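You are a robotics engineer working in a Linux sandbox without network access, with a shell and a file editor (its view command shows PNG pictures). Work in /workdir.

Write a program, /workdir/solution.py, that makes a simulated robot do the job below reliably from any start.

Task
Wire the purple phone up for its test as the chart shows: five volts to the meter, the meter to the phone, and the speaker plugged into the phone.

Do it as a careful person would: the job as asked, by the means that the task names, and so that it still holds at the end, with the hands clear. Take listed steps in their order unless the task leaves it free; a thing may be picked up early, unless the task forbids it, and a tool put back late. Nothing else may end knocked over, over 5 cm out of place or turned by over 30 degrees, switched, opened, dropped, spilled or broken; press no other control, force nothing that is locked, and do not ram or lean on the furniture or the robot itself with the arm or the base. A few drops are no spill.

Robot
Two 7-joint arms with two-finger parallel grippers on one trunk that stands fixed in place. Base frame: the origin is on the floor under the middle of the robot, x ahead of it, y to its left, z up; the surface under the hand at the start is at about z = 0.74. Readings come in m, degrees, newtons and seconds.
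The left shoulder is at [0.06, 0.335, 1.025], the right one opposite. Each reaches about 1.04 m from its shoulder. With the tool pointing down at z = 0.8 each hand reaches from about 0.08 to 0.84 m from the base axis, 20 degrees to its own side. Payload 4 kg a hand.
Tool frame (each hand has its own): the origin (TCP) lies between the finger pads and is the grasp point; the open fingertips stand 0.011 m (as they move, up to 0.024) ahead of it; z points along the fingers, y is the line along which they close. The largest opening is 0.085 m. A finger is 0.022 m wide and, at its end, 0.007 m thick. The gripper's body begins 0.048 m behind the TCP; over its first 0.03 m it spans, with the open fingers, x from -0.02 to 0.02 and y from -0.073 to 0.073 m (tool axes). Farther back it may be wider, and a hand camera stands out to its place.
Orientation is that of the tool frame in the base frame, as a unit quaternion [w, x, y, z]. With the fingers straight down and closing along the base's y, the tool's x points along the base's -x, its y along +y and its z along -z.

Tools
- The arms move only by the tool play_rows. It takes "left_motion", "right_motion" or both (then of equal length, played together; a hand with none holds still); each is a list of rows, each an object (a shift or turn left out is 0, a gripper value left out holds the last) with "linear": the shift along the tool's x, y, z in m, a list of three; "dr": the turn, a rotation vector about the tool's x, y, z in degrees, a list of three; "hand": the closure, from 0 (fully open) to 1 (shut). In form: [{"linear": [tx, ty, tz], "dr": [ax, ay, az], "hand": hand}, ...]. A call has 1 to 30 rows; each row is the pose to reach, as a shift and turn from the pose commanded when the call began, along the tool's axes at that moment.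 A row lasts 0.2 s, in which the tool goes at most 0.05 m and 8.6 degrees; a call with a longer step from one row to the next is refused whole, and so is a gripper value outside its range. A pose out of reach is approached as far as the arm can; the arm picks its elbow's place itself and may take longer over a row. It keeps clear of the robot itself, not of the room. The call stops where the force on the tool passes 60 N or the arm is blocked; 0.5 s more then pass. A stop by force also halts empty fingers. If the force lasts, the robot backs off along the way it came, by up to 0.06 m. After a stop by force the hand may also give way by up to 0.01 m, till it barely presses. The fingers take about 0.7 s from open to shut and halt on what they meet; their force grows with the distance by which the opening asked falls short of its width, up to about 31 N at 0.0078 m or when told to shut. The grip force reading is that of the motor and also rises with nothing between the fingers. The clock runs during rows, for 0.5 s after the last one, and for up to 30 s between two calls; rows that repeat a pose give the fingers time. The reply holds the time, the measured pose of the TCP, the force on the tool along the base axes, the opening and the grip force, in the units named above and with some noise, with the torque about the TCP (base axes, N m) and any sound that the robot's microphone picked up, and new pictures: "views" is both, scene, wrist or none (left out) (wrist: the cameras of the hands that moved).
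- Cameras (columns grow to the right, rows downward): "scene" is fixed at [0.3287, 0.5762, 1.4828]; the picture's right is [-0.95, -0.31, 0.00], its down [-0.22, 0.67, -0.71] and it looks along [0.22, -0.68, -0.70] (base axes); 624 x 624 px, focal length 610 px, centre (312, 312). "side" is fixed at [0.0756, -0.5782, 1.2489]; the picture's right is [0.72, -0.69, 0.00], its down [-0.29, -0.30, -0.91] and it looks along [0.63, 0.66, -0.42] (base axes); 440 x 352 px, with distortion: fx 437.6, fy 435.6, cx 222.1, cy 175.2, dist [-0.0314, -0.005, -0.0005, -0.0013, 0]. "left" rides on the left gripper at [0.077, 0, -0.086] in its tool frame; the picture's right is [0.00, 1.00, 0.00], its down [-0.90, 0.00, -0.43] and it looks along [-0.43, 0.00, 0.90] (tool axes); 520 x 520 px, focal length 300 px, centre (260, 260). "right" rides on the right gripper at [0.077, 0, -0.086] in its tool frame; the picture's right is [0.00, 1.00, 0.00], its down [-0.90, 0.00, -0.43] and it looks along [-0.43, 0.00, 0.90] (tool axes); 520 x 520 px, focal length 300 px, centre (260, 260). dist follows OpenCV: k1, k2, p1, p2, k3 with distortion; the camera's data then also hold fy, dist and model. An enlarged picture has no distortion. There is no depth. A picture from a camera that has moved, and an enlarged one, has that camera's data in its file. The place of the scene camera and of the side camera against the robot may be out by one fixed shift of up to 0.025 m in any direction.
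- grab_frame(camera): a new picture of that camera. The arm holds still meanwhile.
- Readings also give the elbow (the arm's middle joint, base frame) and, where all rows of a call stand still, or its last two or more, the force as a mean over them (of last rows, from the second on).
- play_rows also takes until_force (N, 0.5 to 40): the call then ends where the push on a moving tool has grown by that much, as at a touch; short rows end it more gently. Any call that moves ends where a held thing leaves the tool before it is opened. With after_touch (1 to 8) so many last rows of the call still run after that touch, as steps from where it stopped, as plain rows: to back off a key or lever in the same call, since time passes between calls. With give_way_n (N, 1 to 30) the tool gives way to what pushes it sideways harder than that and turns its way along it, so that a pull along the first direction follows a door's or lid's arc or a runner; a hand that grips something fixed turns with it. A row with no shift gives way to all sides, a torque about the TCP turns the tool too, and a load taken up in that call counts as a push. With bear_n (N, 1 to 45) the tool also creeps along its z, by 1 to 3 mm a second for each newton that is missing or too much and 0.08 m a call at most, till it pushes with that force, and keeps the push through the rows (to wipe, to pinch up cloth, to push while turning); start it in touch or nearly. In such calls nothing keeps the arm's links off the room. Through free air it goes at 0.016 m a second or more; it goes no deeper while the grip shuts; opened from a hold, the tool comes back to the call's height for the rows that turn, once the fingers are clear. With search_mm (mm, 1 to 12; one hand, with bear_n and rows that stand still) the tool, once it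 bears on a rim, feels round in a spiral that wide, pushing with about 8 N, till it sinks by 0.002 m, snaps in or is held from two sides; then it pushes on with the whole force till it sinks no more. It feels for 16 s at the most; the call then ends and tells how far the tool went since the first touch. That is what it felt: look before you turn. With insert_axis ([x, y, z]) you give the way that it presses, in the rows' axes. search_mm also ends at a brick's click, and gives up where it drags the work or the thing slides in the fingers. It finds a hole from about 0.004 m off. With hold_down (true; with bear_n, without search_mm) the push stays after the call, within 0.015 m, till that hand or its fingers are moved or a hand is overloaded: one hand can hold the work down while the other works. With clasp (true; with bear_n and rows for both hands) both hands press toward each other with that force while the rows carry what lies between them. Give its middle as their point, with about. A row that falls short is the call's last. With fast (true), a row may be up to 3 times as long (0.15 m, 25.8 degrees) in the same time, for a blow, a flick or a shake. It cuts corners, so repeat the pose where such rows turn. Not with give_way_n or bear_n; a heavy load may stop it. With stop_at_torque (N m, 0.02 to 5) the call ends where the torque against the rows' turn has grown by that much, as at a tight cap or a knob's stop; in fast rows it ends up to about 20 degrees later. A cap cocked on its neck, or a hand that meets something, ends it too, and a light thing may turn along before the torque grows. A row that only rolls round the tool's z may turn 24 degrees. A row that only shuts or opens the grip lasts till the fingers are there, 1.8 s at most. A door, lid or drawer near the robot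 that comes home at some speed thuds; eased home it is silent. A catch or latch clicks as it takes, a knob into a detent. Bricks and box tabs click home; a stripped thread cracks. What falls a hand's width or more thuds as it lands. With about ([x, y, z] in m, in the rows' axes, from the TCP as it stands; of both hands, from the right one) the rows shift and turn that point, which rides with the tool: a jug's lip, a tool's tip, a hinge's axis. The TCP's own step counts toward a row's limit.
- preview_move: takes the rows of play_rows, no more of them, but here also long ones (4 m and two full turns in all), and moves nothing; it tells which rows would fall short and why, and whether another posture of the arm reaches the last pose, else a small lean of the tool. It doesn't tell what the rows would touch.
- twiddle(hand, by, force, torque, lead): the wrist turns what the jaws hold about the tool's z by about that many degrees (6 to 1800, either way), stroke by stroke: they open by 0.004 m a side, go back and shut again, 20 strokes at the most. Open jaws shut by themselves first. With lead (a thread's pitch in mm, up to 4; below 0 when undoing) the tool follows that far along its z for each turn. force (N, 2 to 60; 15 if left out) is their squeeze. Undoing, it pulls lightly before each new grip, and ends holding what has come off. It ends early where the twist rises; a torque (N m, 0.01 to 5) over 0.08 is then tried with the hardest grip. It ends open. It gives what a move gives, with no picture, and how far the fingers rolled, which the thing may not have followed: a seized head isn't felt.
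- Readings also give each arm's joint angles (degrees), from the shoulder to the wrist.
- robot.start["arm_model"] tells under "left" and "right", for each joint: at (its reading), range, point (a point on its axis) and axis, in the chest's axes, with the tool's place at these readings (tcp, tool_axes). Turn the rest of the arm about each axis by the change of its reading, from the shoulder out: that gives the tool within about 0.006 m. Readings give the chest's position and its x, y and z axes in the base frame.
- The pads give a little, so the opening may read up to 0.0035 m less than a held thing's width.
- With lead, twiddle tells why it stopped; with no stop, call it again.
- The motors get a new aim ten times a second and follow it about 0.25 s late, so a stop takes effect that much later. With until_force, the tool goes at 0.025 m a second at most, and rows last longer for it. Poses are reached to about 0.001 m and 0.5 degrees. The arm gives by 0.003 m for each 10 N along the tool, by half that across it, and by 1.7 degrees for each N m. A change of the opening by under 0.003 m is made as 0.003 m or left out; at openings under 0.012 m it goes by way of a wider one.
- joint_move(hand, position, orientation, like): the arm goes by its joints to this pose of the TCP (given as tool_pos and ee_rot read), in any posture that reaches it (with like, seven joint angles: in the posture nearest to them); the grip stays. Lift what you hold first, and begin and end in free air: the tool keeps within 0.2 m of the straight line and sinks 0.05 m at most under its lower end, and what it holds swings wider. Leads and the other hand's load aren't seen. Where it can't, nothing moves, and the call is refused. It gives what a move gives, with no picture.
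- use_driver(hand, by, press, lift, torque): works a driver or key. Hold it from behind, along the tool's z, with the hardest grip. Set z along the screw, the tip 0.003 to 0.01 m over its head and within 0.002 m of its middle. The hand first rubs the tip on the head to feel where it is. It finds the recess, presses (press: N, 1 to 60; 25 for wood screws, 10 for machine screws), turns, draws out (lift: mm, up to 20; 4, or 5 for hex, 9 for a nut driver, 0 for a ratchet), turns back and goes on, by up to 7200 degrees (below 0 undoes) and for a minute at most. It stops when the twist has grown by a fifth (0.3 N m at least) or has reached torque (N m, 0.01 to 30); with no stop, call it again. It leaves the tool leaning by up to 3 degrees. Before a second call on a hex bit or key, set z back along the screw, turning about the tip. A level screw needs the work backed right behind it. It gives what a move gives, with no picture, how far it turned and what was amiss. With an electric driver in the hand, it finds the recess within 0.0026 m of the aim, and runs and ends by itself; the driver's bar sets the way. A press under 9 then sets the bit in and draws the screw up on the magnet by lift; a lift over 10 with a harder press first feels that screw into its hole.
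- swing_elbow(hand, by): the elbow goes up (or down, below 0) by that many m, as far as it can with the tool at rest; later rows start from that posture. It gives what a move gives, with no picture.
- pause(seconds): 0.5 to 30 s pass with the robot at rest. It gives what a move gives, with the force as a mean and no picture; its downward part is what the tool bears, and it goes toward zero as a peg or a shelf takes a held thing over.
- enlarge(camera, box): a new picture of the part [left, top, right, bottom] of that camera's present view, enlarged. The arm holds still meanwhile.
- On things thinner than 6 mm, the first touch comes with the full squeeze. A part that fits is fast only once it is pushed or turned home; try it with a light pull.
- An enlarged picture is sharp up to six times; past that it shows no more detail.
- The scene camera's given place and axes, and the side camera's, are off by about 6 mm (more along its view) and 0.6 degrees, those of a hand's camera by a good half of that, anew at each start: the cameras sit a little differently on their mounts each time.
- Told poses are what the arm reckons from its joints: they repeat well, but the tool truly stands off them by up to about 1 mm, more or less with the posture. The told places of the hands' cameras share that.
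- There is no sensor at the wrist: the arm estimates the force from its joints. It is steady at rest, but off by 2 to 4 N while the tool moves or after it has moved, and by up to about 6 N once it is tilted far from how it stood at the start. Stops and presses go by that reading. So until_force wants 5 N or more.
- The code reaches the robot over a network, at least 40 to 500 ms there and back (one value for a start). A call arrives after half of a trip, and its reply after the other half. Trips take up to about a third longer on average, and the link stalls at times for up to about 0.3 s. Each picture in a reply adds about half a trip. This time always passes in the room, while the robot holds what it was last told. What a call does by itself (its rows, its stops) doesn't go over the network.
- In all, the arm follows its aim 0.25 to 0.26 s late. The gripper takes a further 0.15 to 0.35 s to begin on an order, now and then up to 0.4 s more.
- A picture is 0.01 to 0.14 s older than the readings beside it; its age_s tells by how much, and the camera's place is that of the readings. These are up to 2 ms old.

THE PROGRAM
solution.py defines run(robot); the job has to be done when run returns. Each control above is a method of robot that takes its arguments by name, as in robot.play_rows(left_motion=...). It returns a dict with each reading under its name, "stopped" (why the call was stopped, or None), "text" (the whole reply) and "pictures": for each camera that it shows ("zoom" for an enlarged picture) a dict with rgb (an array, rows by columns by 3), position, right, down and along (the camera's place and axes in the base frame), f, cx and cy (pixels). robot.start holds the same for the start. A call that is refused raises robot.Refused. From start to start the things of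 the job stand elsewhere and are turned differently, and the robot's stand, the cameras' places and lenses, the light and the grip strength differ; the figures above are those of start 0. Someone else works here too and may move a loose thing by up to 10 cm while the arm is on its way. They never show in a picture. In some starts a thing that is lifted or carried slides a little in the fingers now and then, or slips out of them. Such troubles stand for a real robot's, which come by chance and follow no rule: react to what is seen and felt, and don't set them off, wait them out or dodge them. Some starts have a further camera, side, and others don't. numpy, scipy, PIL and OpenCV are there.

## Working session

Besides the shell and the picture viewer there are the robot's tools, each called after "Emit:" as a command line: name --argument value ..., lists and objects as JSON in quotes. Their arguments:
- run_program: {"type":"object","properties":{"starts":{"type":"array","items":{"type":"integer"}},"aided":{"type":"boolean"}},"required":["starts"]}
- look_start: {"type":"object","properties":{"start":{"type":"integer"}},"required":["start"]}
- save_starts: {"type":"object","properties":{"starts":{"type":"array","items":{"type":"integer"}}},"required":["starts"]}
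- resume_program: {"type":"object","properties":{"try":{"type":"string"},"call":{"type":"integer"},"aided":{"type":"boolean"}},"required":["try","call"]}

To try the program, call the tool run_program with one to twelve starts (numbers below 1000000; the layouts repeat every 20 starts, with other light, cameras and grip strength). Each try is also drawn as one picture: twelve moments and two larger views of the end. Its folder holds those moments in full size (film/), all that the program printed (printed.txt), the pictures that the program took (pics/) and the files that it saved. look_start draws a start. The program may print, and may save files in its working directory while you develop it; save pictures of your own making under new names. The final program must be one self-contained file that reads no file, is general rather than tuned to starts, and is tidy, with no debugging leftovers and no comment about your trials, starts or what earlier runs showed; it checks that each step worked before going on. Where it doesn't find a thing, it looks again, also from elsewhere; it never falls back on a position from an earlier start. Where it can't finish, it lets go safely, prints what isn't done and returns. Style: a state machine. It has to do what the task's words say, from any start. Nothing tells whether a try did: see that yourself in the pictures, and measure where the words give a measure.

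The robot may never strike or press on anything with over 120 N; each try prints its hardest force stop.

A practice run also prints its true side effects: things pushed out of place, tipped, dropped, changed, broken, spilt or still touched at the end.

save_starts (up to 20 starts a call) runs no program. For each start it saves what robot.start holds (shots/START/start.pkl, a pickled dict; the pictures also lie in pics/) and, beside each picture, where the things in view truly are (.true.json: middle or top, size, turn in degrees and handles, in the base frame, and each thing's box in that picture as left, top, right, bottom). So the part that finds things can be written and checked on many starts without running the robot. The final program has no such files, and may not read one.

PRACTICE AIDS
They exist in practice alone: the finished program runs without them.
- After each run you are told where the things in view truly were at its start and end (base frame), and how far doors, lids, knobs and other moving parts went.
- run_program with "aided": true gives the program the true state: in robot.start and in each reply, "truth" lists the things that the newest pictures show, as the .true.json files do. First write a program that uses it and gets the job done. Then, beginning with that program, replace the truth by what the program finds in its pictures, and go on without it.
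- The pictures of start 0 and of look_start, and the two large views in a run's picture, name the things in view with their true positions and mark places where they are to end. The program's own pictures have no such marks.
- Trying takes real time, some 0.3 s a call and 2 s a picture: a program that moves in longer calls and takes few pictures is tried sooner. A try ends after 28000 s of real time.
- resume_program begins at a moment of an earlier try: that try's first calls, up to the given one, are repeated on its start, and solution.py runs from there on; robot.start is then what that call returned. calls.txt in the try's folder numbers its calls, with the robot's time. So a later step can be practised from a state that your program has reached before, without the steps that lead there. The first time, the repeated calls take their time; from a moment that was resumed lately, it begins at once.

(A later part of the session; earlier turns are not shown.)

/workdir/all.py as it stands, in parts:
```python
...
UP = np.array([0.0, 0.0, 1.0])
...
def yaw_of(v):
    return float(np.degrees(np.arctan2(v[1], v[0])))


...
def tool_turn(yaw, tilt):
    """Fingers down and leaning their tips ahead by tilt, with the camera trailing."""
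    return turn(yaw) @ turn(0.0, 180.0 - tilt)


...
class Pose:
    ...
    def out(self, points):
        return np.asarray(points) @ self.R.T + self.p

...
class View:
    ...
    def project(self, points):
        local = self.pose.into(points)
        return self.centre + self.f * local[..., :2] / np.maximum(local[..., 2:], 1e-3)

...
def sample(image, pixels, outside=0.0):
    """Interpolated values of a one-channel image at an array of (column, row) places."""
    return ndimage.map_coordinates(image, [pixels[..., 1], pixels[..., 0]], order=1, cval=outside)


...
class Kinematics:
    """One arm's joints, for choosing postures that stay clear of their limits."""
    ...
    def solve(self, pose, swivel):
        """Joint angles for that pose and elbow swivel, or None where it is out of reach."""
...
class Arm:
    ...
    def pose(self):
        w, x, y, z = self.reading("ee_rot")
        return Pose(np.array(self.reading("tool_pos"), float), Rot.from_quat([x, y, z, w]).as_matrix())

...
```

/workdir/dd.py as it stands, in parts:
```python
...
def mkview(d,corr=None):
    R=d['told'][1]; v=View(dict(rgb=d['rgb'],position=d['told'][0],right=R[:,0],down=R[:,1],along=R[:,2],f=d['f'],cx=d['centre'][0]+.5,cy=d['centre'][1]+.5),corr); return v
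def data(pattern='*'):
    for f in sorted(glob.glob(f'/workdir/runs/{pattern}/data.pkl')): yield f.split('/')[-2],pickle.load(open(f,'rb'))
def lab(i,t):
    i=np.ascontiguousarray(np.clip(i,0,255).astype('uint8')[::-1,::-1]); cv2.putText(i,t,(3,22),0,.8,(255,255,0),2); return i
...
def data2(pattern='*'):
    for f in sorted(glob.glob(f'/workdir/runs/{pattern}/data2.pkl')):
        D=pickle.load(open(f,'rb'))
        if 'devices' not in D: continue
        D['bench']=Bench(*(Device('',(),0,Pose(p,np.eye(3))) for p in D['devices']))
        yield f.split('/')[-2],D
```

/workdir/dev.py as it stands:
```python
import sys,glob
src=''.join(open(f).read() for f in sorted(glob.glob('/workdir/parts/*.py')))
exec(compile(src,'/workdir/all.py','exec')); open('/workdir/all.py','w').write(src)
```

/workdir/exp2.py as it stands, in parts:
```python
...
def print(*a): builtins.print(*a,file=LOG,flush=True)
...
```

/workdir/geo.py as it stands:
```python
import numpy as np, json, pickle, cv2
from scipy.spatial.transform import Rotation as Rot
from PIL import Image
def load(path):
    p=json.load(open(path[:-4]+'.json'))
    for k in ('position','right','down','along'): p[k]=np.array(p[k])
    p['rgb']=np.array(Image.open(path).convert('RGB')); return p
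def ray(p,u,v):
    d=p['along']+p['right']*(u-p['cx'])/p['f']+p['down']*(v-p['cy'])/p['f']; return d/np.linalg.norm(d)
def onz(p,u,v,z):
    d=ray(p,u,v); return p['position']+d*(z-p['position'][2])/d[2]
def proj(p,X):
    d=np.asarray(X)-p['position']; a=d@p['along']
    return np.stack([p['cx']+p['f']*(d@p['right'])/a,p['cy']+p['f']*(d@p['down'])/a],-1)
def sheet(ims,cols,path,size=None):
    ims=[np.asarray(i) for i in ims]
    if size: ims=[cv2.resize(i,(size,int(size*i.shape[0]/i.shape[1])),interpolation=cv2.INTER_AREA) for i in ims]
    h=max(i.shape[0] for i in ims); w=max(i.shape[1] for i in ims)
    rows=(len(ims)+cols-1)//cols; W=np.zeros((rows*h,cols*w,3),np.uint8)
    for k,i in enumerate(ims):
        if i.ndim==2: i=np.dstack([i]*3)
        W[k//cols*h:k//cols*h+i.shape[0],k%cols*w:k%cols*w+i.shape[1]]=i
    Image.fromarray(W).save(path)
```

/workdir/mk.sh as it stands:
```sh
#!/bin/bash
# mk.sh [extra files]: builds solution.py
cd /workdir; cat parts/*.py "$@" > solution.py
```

Emit:
run_program --starts '[41]' --aided true

```text
start 41: the program ran to its end; ended at 10 s after 17 calls; force stops 0; side effects: none; picture: runs/010_start41/film.png
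truly, at the start (base frame, m): red lead middle [0.482, 0.136, 0.746]; red barrel plug middle [0.573, 0.147, 0.745], turned -115.0 degrees; red barrel plug middle [0.53, 0.056, 0.745], turned -115.0 degrees; white lead middle [0.378, 0.154, 0.742]; wide white plug middle [0.471, 0.177, 0.744], turned -109.0 degrees; narrow white plug middle [0.435, 0.078, 0.744], turned -109.0 degrees; green lead middle [0.447, -0.164, 0.743]; green jack plug middle [0.499, -0.118, 0.745], turned -94.0 degrees; yellow foam pad middle [0.376, -0.35, 0.744], turned -87.0 degrees; silver pressure plate middle [0.541, -0.347, 0.745], turned -89.0 degrees
truly, at the end (base frame, m): red lead middle [0.482, 0.136, 0.746]; red barrel plug middle [0.573, 0.147, 0.745], turned -115.0 degrees; red barrel plug middle [0.53, 0.056, 0.745], turned -115.0 degrees; white lead middle [0.378, 0.154, 0.742]; wide white plug middle [0.471, 0.177, 0.744], turned -109.0 degrees; narrow white plug middle [0.435, 0.078, 0.744], turned -109.0 degrees; green lead middle [0.447, -0.164, 0.743]; green jack plug middle [0.499, -0.118, 0.745], turned -94.0 degrees; yellow foam pad middle [0.376, -0.35, 0.744], turned -87.0 degrees; green rubber bed middle [0.377, -0.444, 0.744], turned -91.0 degrees; silver pressure plate middle [0.541, -0.347, 0.745], turned -89.0 degrees; gold phone body middle [0.542, -0.442, 0.744], turned -88.0 degrees; screen press middle [0.468, -0.563, 0.775], turned -89.0 degrees
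0.085 bench 217.0 mean 173.0 pct [ 66. 198. 217. 250.]
0.085 bench 236.0 mean 188.0 pct [ 72. 215. 236. 254.]
-0.17 bench 210.0 mean 180.0 pct [ 67. 198. 210. 213.]
-0.17 bench 219.0 mean 189.0 pct [ 70. 208. 220. 223.]
-0.17 bench 229.0 mean 197.0 pct [ 74. 217. 229. 232.]
0.085 bench 219.0 mean 174.0 pct [ 66. 199. 219. 250.]
None bench 254.0 mean 160.0 pct [ 28. 184. 252. 254.]
None bench 235.0 mean 145.0 pct [ 24. 167. 231. 236.]
-0.17 bench 227.0 mean 196.0 pct [ 73. 216. 228. 231.]
(-0.2, -0.04, 0.1) bench 222.0 mean 220.0 pct [216. 221. 224. 239.]
(-0.2, -0.04, 0.2) bench 206.0 mean 200.0 pct [185. 202. 208. 246.]
(-0.2, 0.04, 0.25) bench 209.0 mean 193.0 pct [160. 197. 210. 248.]
(-0.2, -0.12, 0.25) bench 221.0 mean 208.0 pct [169. 216. 223. 236.]
(-0.1, -0.04, 0.3) bench 225.0 mean 188.0 pct [ 63. 215. 227. 253.]
(-0.1, -0.04, 0.45) bench 224.0 mean 175.0 pct [ 47. 206. 224. 250.]
```

```bash
cd /workdir && ./mk.sh exp2.py && python - <<'E'
from dd import *
ims=[]
for n,D in data('00[78]*'):
    if 'held_0' in D:
        for k in ('hover','held_0','held_3'): ims.append(lab(D[k]['rgb'],k))
sheet(ims[:12],6,'v/a.png',300)
E
```

```text
(no output)
```

View /workdir/v/a.png

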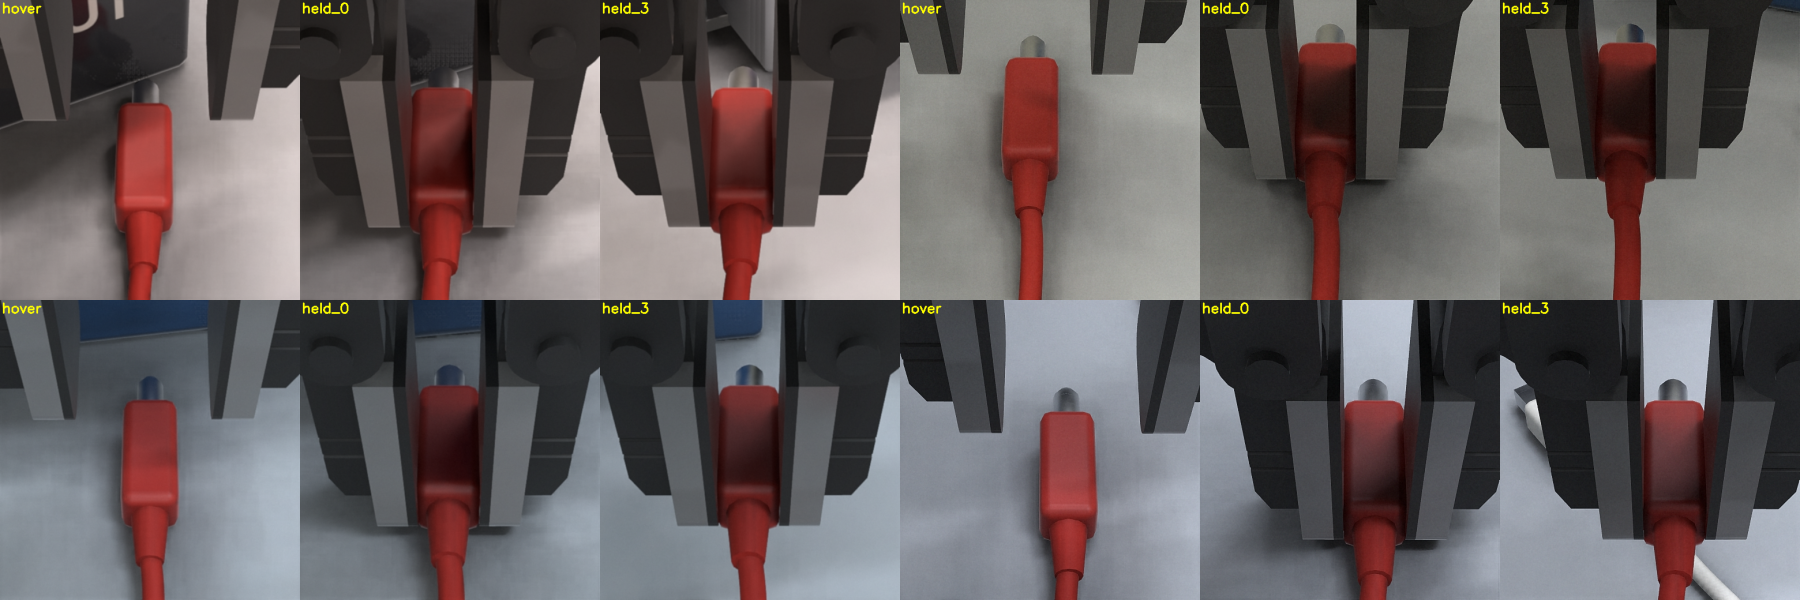

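Emit:
run_program --starts '[42,43,46,47,48,49,50,53,55,56,57,58]' --aided true

```text
start 42: the program ran to its end; ended at 85 s after 57 calls; force stops 0; side effects: none; picture: runs/011_start42/film.png
truly, at the start (base frame, m): red lead middle [0.476, 0.094, 0.742]; red barrel plug middle [0.568, 0.098, 0.745], turned -122.0 degrees; red barrel plug middle [0.517, 0.011, 0.745], turned -118.0 degrees; white lead middle [0.482, 0.084, 0.744]; wide white plug middle [0.525, 0.181, 0.745], turned -54.0 degrees; narrow white plug middle [0.579, 0.049, 0.744], turned -75.0 degrees; green lead middle [0.551, -0.156, 0.743]; green jack plug middle [0.605, -0.096, 0.745], turned -97.0 degrees; yellow foam pad middle [0.465, -0.352, 0.744], turned -91.0 degrees
truly, at the end (base frame, m): red lead middle [0.476, 0.094, 0.742]; red barrel plug middle [0.568, 0.098, 0.745], turned -122.0 degrees; red barrel plug middle [0.517, 0.011, 0.745], turned -118.0 degrees; white lead middle [0.482, 0.084, 0.744]; wide white plug middle [0.525, 0.181, 0.745], turned -54.0 degrees; narrow white plug middle [0.579, 0.049, 0.744], turned -75.0 degrees; green lead middle [0.551, -0.156, 0.743]; green jack plug middle [0.605, -0.096, 0.745], turned -97.0 degrees; yellow foam pad middle [0.465, -0.352, 0.744], turned -91.0 degrees; green rubber bed middle [0.46, -0.447, 0.744], turned -95.0 degrees; screen press middle [0.543, -0.572, 0.775], turned -93.0 degrees; silver pressure plate middle [0.63, -0.361, 0.745], turned -93.0 degrees; gold phone body middle [0.625, -0.456, 0.744], turned -92.0 degrees

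start 43: the program ran to its end; ended at 79 s after 57 calls; force stops 0; side effects: none; picture: runs/011_start43/film.png
truly, at the start (base frame, m): red lead middle [0.59, 0.243, 0.742]; red barrel plug middle [0.678, 0.27, 0.745], turned -105.0 degrees; red barrel plug middle [0.652, 0.173, 0.745], turned -105.0 degrees; white lead middle [0.567, 0.074, 0.742]; wide white plug middle [0.663, 0.076, 0.744], turned -122.0 degrees; narrow white plug middle [0.606, -0.012, 0.744], turned -122.0 degrees; green lead middle [0.527, -0.161, 0.743]; green jack plug middle [0.555, -0.094, 0.745], turned -96.0 degrees; yellow foam pad middle [0.442, -0.336, 0.744], turned -96.0 degrees
truly, at the end (base frame, m): red lead middle [0.59, 0.243, 0.742]; red barrel plug middle [0.678, 0.27, 0.745], turned -105.0 degrees; red barrel plug middle [0.652, 0.173, 0.745], turned -105.0 degrees; white lead middle [0.567, 0.074, 0.742]; wide white plug middle [0.663, 0.076, 0.744], turned -122.0 degrees; narrow white plug middle [0.606, -0.012, 0.744], turned -122.0 degrees; green lead middle [0.527, -0.161, 0.743]; green jack plug middle [0.555, -0.094, 0.745], turned -96.0 degrees; green rubber bed middle [0.428, -0.43, 0.744], turned -100.0 degrees; yellow foam pad middle [0.442, -0.336, 0.744], turned -96.0 degrees; screen press middle [0.499, -0.562, 0.775], turned -98.0 degrees; gold phone body middle [0.591, -0.455, 0.744], turned -97.0 degrees; silver pressure plate middle [0.605, -0.361, 0.745], turned -98.0 degrees

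start 46: the program ran to its end; ended at 87 s after 57 calls; force stops 0; side effects: none; picture: runs/011_start46/film.png
truly, at the start (base frame, m): red lead middle [0.442, 0.213, 0.742]; red barrel plug middle [0.51, 0.275, 0.745], turned -81.0 degrees; red barrel plug middle [0.527, 0.176, 0.745], turned -80.0 degrees; white lead middle [0.357, 0.088, 0.742]; wide white plug middle [0.403, 0.171, 0.745], turned -64.0 degrees; narrow white plug middle [0.451, 0.076, 0.744], turned -63.0 degrees; green lead middle [0.479, -0.134, 0.743]; green jack plug middle [0.508, -0.051, 0.745], turned -74.0 degrees; yellow foam pad middle [0.437, -0.34, 0.744], turned -80.0 degrees; silver pressure plate middle [0.601, -0.317, 0.745], turned -82.0 degrees
truly, at the end (base frame, m): red lead middle [0.442, 0.213, 0.742]; red barrel plug middle [0.51, 0.275, 0.745], turned -81.0 degrees; red barrel plug middle [0.527, 0.176, 0.745], turned -80.0 degrees; white lead middle [0.357, 0.088, 0.742]; wide white plug middle [0.403, 0.171, 0.745], turned -64.0 degrees; narrow white plug middle [0.451, 0.076, 0.744], turned -63.0 degrees; green lead middle [0.479, -0.134, 0.743]; green jack plug middle [0.508, -0.051, 0.745], turned -74.0 degrees; yellow foam pad middle [0.437, -0.34, 0.744], turned -80.0 degrees; green rubber bed middle [0.45, -0.434, 0.744], turned -84.0 degrees; screen press middle [0.556, -0.541, 0.775], turned -82.0 degrees; silver pressure plate middle [0.601, -0.317, 0.745], turned -82.0 degrees; gold phone body middle [0.614, -0.411, 0.744], turned -81.0 degrees

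start 47: the program ran to its end; ended at 64 s after 51 calls; force stops 0; side effects: none; picture: runs/011_start47/film.png
truly, at the start (base frame, m): red lead middle [0.444, 0.074, 0.742]; red barrel plug middle [0.467, 0.164, 0.745], turned -47.0 degrees; red barrel plug middle [0.535, 0.09, 0.745], turned -47.0 degrees; white lead middle [0.602, -0.15, 0.742]; wide white plug middle [0.645, -0.065, 0.744], turned -60.0 degrees; narrow white plug middle [0.696, -0.156, 0.744], turned -60.0 degrees; green lead middle [0.571, -0.22, 0.744]; green jack plug middle [0.597, -0.151, 0.745], turned -84.0 degrees; yellow foam pad middle [0.542, -0.423, 0.744], turned -76.0 degrees; silver pressure plate middle [0.704, -0.39, 0.745], turned -78.0 degrees; green rubber bed middle [0.561, -0.516, 0.744], turned -80.0 degrees
truly, at the end (base frame, m): red lead middle [0.444, 0.074, 0.742]; red barrel plug middle [0.467, 0.164, 0.745], turned -47.0 degrees; red barrel plug middle [0.535, 0.09, 0.745], turned -47.0 degrees; white lead middle [0.602, -0.15, 0.742]; wide white plug middle [0.645, -0.065, 0.744], turned -60.0 degrees; narrow white plug middle [0.696, -0.156, 0.744], turned -60.0 degrees; green lead middle [0.571, -0.22, 0.744]; green jack plug middle [0.597, -0.151, 0.745], turned -84.0 degrees; yellow foam pad middle [0.542, -0.423, 0.744], turned -76.0 degrees; silver pressure plate middle [0.704, -0.39, 0.745], turned -78.0 degrees; green rubber bed middle [0.561, -0.516, 0.744], turned -80.0 degrees
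the left arm fell short of its aim

start 48: the program ran to its end; ended at 66 s after 57 calls; force stops 0; side effects: none; picture: runs/011_start48/film.png
truly, at the start (base frame, m): red lead middle [0.598, 0.201, 0.742]; red barrel plug middle [0.669, 0.26, 0.745], turned -83.0 degrees; red barrel plug middle [0.681, 0.16, 0.745], turned -83.0 degrees; white lead middle [0.537, 0.082, 0.742]; wide white plug middle [0.632, 0.083, 0.744], turned -123.0 degrees; narrow white plug middle [0.574, -0.005, 0.744], turned -123.0 degrees; green lead middle [0.56, -0.153, 0.743]; green jack plug middle [0.617, -0.099, 0.745], turned -106.0 degrees; yellow foam pad middle [0.45, -0.338, 0.744], turned -99.0 degrees
truly, at the end (base frame, m): red lead middle [0.598, 0.201, 0.742]; red barrel plug middle [0.669, 0.26, 0.745], turned -83.0 degrees; red barrel plug middle [0.681, 0.16, 0.745], turned -83.0 degrees; white lead middle [0.537, 0.082, 0.742]; wide white plug middle [0.632, 0.083, 0.744], turned -123.0 degrees; narrow white plug middle [0.574, -0.005, 0.744], turned -123.0 degrees; green lead middle [0.56, -0.153, 0.743]; green jack plug middle [0.617, -0.099, 0.745], turned -106.0 degrees; green rubber bed middle [0.433, -0.431, 0.744], turned -103.0 degrees; yellow foam pad middle [0.45, -0.338, 0.744], turned -99.0 degrees; screen press middle [0.499, -0.566, 0.775], turned -101.0 degrees; gold phone body middle [0.595, -0.462, 0.744], turned -100.0 degrees; silver pressure plate middle [0.612, -0.368, 0.745], turned -101.0 degrees

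start 49: the program ran to its end; ended at 92 s after 57 calls; force stops 0; side effects: none; picture: runs/011_start49/film.png
truly, at the start (base frame, m): red lead middle [0.441, 0.023, 0.742]; red barrel plug middle [0.491, 0.1, 0.745], turned -66.0 degrees; red barrel plug middle [0.532, 0.009, 0.745], turned -66.0 degrees; white lead middle [0.355, 0.013, 0.743]; wide white plug middle [0.445, 0.047, 0.745], turned -102.0 degrees; narrow white plug middle [0.421, -0.055, 0.744], turned -103.0 degrees; green lead middle [0.433, -0.174, 0.743]; green jack plug middle [0.447, -0.104, 0.745], turned -88.0 degrees
truly, at the end (base frame, m): red lead middle [0.441, 0.023, 0.742]; red barrel plug middle [0.491, 0.1, 0.745], turned -66.0 degrees; red barrel plug middle [0.532, 0.009, 0.745], turned -66.0 degrees; white lead middle [0.355, 0.013, 0.743]; wide white plug middle [0.445, 0.047, 0.745], turned -102.0 degrees; narrow white plug middle [0.421, -0.055, 0.744], turned -103.0 degrees; green lead middle [0.433, -0.174, 0.743]; green jack plug middle [0.447, -0.104, 0.745], turned -88.0 degrees; yellow foam pad middle [0.382, -0.364, 0.744], turned -86.0 degrees; green rubber bed middle [0.385, -0.459, 0.744], turned -90.0 degrees; silver pressure plate middle [0.546, -0.358, 0.745], turned -88.0 degrees; gold phone body middle [0.55, -0.453, 0.744], turned -87.0 degrees; screen press middle [0.479, -0.576, 0.775], turned -88.0 degrees

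start 50: the program ran to its end; ended at 78 s after 57 calls; force stops 0; side effects: none; picture: runs/011_start50/film.png
truly, at the start (base frame, m): red lead middle [0.42, 0.082, 0.742]; red barrel plug middle [0.5, 0.127, 0.745], turned -93.0 degrees; red barrel plug middle [0.494, 0.027, 0.745], turned -93.0 degrees; white lead middle [0.516, 0.079, 0.742]; wide white plug middle [0.608, 0.11, 0.744], turned -105.0 degrees; narrow white plug middle [0.579, 0.009, 0.744], turned -105.0 degrees; green lead middle [0.503, -0.159, 0.743]; green jack plug middle [0.527, -0.09, 0.745], turned -97.0 degrees; yellow foam pad middle [0.421, -0.338, 0.744], turned -96.0 degrees; silver pressure plate middle [0.584, -0.36, 0.745], turned -98.0 degrees
truly, at the end (base frame, m): red lead middle [0.42, 0.082, 0.742]; red barrel plug middle [0.5, 0.127, 0.745], turned -93.0 degrees; red barrel plug middle [0.494, 0.027, 0.745], turned -93.0 degrees; white lead middle [0.516, 0.079, 0.742]; wide white plug middle [0.608, 0.11, 0.744], turned -105.0 degrees; narrow white plug middle [0.579, 0.009, 0.744], turned -105.0 degrees; green lead middle [0.503, -0.159, 0.743]; green jack plug middle [0.527, -0.09, 0.745], turned -97.0 degrees; green rubber bed middle [0.408, -0.432, 0.744], turned -100.0 degrees; yellow foam pad middle [0.421, -0.338, 0.744], turned -96.0 degrees; screen press middle [0.48, -0.563, 0.775], turned -98.0 degrees; gold phone body middle [0.571, -0.455, 0.744], turned -97.0 degrees; silver pressure plate middle [0.584, -0.36, 0.745], turned -98.0 degrees

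start 53: the program ran to its end; ended at 76 s after 57 calls; force stops 0; side effects: none; picture: runs/011_start53/film.png
truly, at the start (base frame, m): red lead middle [0.531, 0.225, 0.742]; red barrel plug middle [0.622, 0.237, 0.745], turned -115.0 degrees; red barrel plug middle [0.58, 0.146, 0.745], turned -115.0 degrees; white lead middle [0.516, -0.059, 0.746]; wide white plug middle [0.6, -0.015, 0.744], turned -95.0 degrees; narrow white plug middle [0.589, -0.119, 0.744], turned -95.0 degrees; green lead middle [0.478, -0.163, 0.743]; green jack plug middle [0.5, -0.089, 0.745], turned -91.0 degrees; yellow foam pad middle [0.4, -0.343, 0.744], turned -94.0 degrees; silver pressure plate middle [0.564, -0.362, 0.745], turned -96.0 degrees; green rubber bed middle [0.389, -0.437, 0.744], turned -98.0 degrees
truly, at the end (base frame, m): red lead middle [0.531, 0.225, 0.742]; red barrel plug middle [0.622, 0.237, 0.745], turned -115.0 degrees; red barrel plug middle [0.58, 0.146, 0.745], turned -115.0 degrees; white lead middle [0.516, -0.059, 0.746]; wide white plug middle [0.6, -0.015, 0.744], turned -95.0 degrees; narrow white plug middle [0.589, -0.119, 0.744], turned -95.0 degrees; green lead middle [0.478, -0.163, 0.743]; green jack plug middle [0.5, -0.089, 0.745], turned -91.0 degrees; yellow foam pad middle [0.4, -0.343, 0.744], turned -94.0 degrees; green rubber bed middle [0.389, -0.437, 0.744], turned -98.0 degrees; silver pressure plate middle [0.564, -0.362, 0.745], turned -96.0 degrees; screen press middle [0.465, -0.567, 0.775], turned -96.0 degrees; gold phone body middle [0.553, -0.456, 0.744], turned -95.0 degrees

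start 55: the program ran to its end; ended at 65 s after 54 calls; force stops 0; side effects: none; picture: runs/011_start55/film.png
truly, at the start (base frame, m): red lead middle [0.523, 0.072, 0.742]; red barrel plug middle [0.573, 0.148, 0.745], turned -65.0 degrees; red barrel plug middle [0.615, 0.058, 0.745], turned -65.0 degrees; white lead middle [0.461, -0.049, 0.742]; wide white plug middle [0.53, 0.017, 0.744], turned -80.0 degrees; narrow white plug middle [0.547, -0.087, 0.744], turned -80.0 degrees; green lead middle [0.5, -0.2, 0.743]; green jack plug middle [0.531, -0.155, 0.745], turned -94.0 degrees; yellow foam pad middle [0.424, -0.355, 0.744], turned -93.0 degrees; silver pressure plate middle [0.589, -0.368, 0.745], turned -95.0 degrees; green rubber bed middle [0.417, -0.449, 0.744], turned -97.0 degrees
truly, at the end (base frame, m): red lead middle [0.523, 0.072, 0.742]; red barrel plug middle [0.573, 0.148, 0.745], turned -65.0 degrees; red barrel plug middle [0.615, 0.058, 0.745], turned -65.0 degrees; white lead middle [0.461, -0.049, 0.742]; wide white plug middle [0.53, 0.017, 0.744], turned -80.0 degrees; narrow white plug middle [0.547, -0.087, 0.744], turned -80.0 degrees; green lead middle [0.5, -0.2, 0.743]; green jack plug middle [0.531, -0.155, 0.745], turned -94.0 degrees; yellow foam pad middle [0.424, -0.355, 0.744], turned -93.0 degrees; green rubber bed middle [0.417, -0.449, 0.744], turned -97.0 degrees; screen press middle [0.497, -0.576, 0.775], turned -95.0 degrees; silver pressure plate middle [0.589, -0.368, 0.745], turned -95.0 degrees; gold phone body middle [0.581, -0.463, 0.744], turned -94.0 degrees

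start 56: the program ran to its end; ended at 70 s after 57 calls; force stops 0; side effects: none; picture: runs/011_start56/film.png
truly, at the start (base frame, m): red lead middle [0.32, 0.086, 0.744]; red barrel plug middle [0.352, 0.173, 0.745], turned -53.0 degrees; red barrel plug middle [0.412, 0.093, 0.746], turned -52.0 degrees; white lead middle [0.402, 0.056, 0.742]; wide white plug middle [0.472, 0.122, 0.744], turned -78.0 degrees; narrow white plug middle [0.488, 0.019, 0.744], turned -80.0 degrees; green lead middle [0.486, -0.116, 0.743]; green jack plug middle [0.498, -0.059, 0.745], turned -76.0 degrees; yellow foam pad middle [0.464, -0.293, 0.744], turned -75.0 degrees; silver pressure plate middle [0.625, -0.256, 0.745], turned -77.0 degrees; green rubber bed middle [0.485, -0.386, 0.744], turned -79.0 degrees; gold phone body middle [0.646, -0.349, 0.744], turned -76.0 degrees
truly, at the end (base frame, m): red lead middle [0.32, 0.086, 0.744]; red barrel plug middle [0.352, 0.173, 0.745], turned -53.0 degrees; red barrel plug middle [0.412, 0.093, 0.746], turned -52.0 degrees; white lead middle [0.402, 0.056, 0.742]; wide white plug middle [0.472, 0.122, 0.744], turned -78.0 degrees; narrow white plug middle [0.488, 0.019, 0.744], turned -80.0 degrees; green lead middle [0.486, -0.116, 0.743]; green jack plug middle [0.498, -0.059, 0.745], turned -76.0 degrees; green rubber bed middle [0.485, -0.386, 0.744], turned -79.0 degrees; yellow foam pad middle [0.464, -0.293, 0.744], turned -75.0 degrees; screen press middle [0.599, -0.483, 0.775], turned -77.0 degrees; silver pressure plate middle [0.625, -0.256, 0.745], turned -77.0 degrees; gold phone body middle [0.646, -0.349, 0.744], turned -76.0 degrees

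start 57: the program ran to its end; ended at 79 s after 57 calls; force stops 0; side effects: none; picture: runs/011_start57/film.png
truly, at the start (base frame, m): red lead middle [0.384, 0.12, 0.742]; red barrel plug middle [0.476, 0.121, 0.745], turned -122.0 degrees; red barrel plug middle [0.423, 0.037, 0.745], turned -121.0 degrees; white lead middle [0.404, -0.025, 0.742]; wide white plug middle [0.493, 0.015, 0.744], turned -97.0 degrees; narrow white plug middle [0.473, -0.088, 0.744], turned -99.0 degrees; green lead middle [0.439, -0.177, 0.743]; green jack plug middle [0.502, -0.143, 0.745], turned -102.0 degrees; yellow foam pad middle [0.332, -0.339, 0.744], turned -98.0 degrees; silver pressure plate middle [0.494, -0.369, 0.745], turned -100.0 degrees
truly, at the end (base frame, m): red lead middle [0.384, 0.12, 0.742]; red barrel plug middle [0.476, 0.121, 0.745], turned -122.0 degrees; red barrel plug middle [0.423, 0.037, 0.745], turned -121.0 degrees; white lead middle [0.404, -0.025, 0.742]; wide white plug middle [0.493, 0.015, 0.744], turned -97.0 degrees; narrow white plug middle [0.473, -0.088, 0.744], turned -99.0 degrees; green lead middle [0.439, -0.177, 0.743]; green jack plug middle [0.502, -0.143, 0.745], turned -102.0 degrees; yellow foam pad middle [0.332, -0.339, 0.744], turned -98.0 degrees; green rubber bed middle [0.314, -0.432, 0.744], turned -102.0 degrees; silver pressure plate middle [0.494, -0.369, 0.745], turned -100.0 degrees; gold phone body middle [0.477, -0.462, 0.744], turned -99.0 degrees; screen press middle [0.381, -0.567, 0.775], turned -100.0 degrees; white touch screen middle [0.428, -0.699, 0.755], turned -101.0 degrees; screen mat middle [0.428, -0.699, 0.747], turned -100.0 degrees

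start 58: the program ran to its end; ended at 72 s after 57 calls; force stops 0; side effects: none; picture: runs/011_start58/film.png
truly, at the start (base frame, m): red lead middle [0.415, 0.096, 0.742]; red barrel plug middle [0.464, 0.175, 0.745], turned -65.0 degrees; red barrel plug middle [0.506, 0.084, 0.745], turned -65.0 degrees; white lead middle [0.454, -0.079, 0.742]; wide white plug middle [0.511, -0.002, 0.744], turned -70.0 degrees; narrow white plug middle [0.546, -0.1, 0.744], turned -70.0 degrees; green lead middle [0.616, -0.213, 0.743]; green jack plug middle [0.596, -0.163, 0.745], turned -54.0 degrees; yellow foam pad middle [0.656, -0.374, 0.744], turned -54.0 degrees; silver pressure plate middle [0.793, -0.282, 0.745], turned -56.0 degrees; green rubber bed middle [0.709, -0.453, 0.744], turned -58.0 degrees
truly, at the end (base frame, m): red lead middle [0.415, 0.096, 0.742]; red barrel plug middle [0.464, 0.175, 0.745], turned -65.0 degrees; red barrel plug middle [0.506, 0.084, 0.745], turned -65.0 degrees; white lead middle [0.454, -0.079, 0.742]; wide white plug middle [0.511, -0.002, 0.744], turned -70.0 degrees; narrow white plug middle [0.546, -0.1, 0.744], turned -70.0 degrees; green lead middle [0.616, -0.213, 0.743]; green jack plug middle [0.596, -0.163, 0.745], turned -54.0 degrees; yellow foam pad middle [0.656, -0.374, 0.744], turned -54.0 degrees; silver pressure plate middle [0.793, -0.282, 0.745], turned -56.0 degrees
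```

```bash
cd /workdir && python - <<'E'
from dd import *
for n,D in data2():
    t=[t for t in D['truth'] if t['name']=='narrow white plug']
    if not t: continue
    t=t[0]; c=np.array(t['centre']); out=[]
    for k in D:
        if not ('survey' in k or k.split('_')[-1].isdigit() and D['truth'][int(k.split('_')[-1])]['name']==t['name']): continue
        v=mkview(D[k]); u=v.project(c+[0,0,.003])
        if u.min()<30 or u.max()>490: continue
        X=c+np.random.uniform(-.003,.003,(40,3))*[1,1,0]+[0,0,.003]; Y=c+np.random.uniform(-.03,.03,(200,3))*[1,1,0]
        w=np.array([np.median(sample(v.rgb[...,i],v.project(X))) for i in range(3)]); b=np.array([np.median(sample(v.rgb[...,i],v.project(Y))) for i in range(3)])
        out.append(f"{k[:1]+k[-3:] if 'sur' in k else k[:3]} {b[1]:.0f}:{np.log(w[1]/b[1]):.2f},{np.log(w[0]/b[0]*b[2]/w[2]):.2f}")
    print(n[9:],' | '.join(out))
E
cat runs/011_start47/log.txt | tail -5; tail -3 runs/011_start47/calls.txt | cut -c1-300
```

```text
41 rey0 201:0.13,-0.03 | rey1 222:0.13,-0.05 | top 204:0.19,-0.02 | hov 174:0.23,0.05 | ley0 231:0.10,-0.03 | ley1 253:0.01,-0.02
44 rey1 167:0.32,0.07 | top 161:0.24,0.08 | ley1 174:0.32,0.06
42 rey0 167:0.25,0.06 | rey1 166:0.25,0.06 | top 157:0.25,0.07 | hov 140:0.32,0.08 | ley0 214:0.18,0.00 | ley1 199:0.24,0.04
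43 rey1 158:0.29,0.09 | top 168:0.27,0.09 | hov 129:0.20,0.09 | ley0 176:0.28,0.09 | ley1 169:0.28,0.09
46 rey0 205:0.19,-0.05 | rey1 212:0.18,-0.09 | top 196:0.23,-0.02 | hov 165:0.26,0.08 | ley0 204:0.18,-0.02 | ley1 211:0.18,-0.03
47 rey1 122:0.39,0.11 | top 106:0.32,0.13 | ley1 129:0.44,0.11
48 rey0 185:0.26,0.08 | rey1 180:0.25,0.08 | top 201:0.24,0.09 | hov 157:0.24,0.09 | ley0 209:0.20,0.07 | ley1 209:0.20,0.08
49 rey1 167:0.27,0.08 | top 178:0.27,0.08 | hov 146:0.23,0.09 | ley1 190:0.25,0.08
50 rey0 172:0.28,0.07 | rey1 171:0.28,0.06 | top 167:0.26,0.08 | hov 125:0.33,0.09 | ley0 170:0.27,0.07 | ley1 162:0.26,0.07
53 rey1 162:0.33,0.09 | top 156:0.29,0.09 | hov 130:0.43,0.09 | ley1 162:0.33,0.08
55 rey1 179:0.28,0.06 | top 185:0.27,0.06 | hov 145:0.35,0.08 | ley1 195:0.24,0.03
56 rey1 160:0.28,0.08 | top 174:0.27,0.08 | hov 131:0.35,0.08 | ley1 181:0.18,0.07
57 rey1 163:0.28,0.05 | top 178:0.26,0.05 | hov 134:0.35,0.07 | ley1 193:0.27,0.02
58 rey1 216:0.16,-0.08 | top 178:0.25,0.06 | hov 164:0.28,0.08 | ley1 197:0.21,0.04
reach 14.501182848425287
red barrel plug 0.09824622303744848 35.3390785537739
moved 0.0
red barrel plug 0.04617957723289034 51.201562942768476
moved 0.0
49 59.8 s enlarge
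50 61.0 s play_rows
51 63.6 s play_rows
```

```bash
cd /workdir && ls runs/011_start47 runs/011_start47/film | head -30; python - <<'E'
from dd import *
import json
n,D=next(data2('011_start47')); B=D['bench']
S=pickle.load(open('shots/7/start.pkl','rb')); K=Kinematics(S,'left')
print(B.pose.p,B.yaw,[k for k in D])
H=Pose(*D['hover_2']['tool']); print(H.p,yaw_of(np.cross(H.R[:,1],UP)))
t=D['truth'][4]; print(t)
cam=Pose(np.zeros(3),tool_turn(B.yaw,0))@Pose(*next(data('007_start1'))[1]['left_pad0']['mount'])
P=Pose(np.array(t['centre'])-.26*cam.R@[0,-np.sin(np.radians(18)),np.cos(np.radians(18))]-cam.p,tool_turn(B.yaw,0)); print(P.p,K.solve(P,45),K.limits.T)
E
```

```text
runs/011_start47:
calls.txt
data2.pkl
film
film.png
log.txt
pics
printed.txt
solution.py

runs/011_start47/film:
00_0s.png
01_7s.png
02_13s.png
03_18s.png
04_24s.png
05_29s.png
06_34s.png
07_40s.png
08_48s.png
09_53s.png
10_60s.png
11_64s.png
[0.6371 0.0357 0.7389] 11.342217920463739 ['devices', 'right_survey0', 'right_survey1', 'truth', 'top_5', 'top_7', 'hover_7', 'left_survey0', 'left_survey1', 'top_1', 'hover_1', 'top_2', 'hover_2', 'bench']
[0.53   0.0843 0.8022] 43.11560053623414
{'name': 'wide white plug', 'centre': [0.645, -0.065, 0.744], 'size': [0.016, 0.009, 0.045], 'yaw': -60.0, 'tilt': 90, 'foot_top_z': [0.74, 0.749]}
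[ 0.6881 -0.0554  0.914 ] None [[-175. -126. -175.    2. -175. -117. -175.]
 [ 175.  126.  175.  145.  175.  117.  175.]]
```

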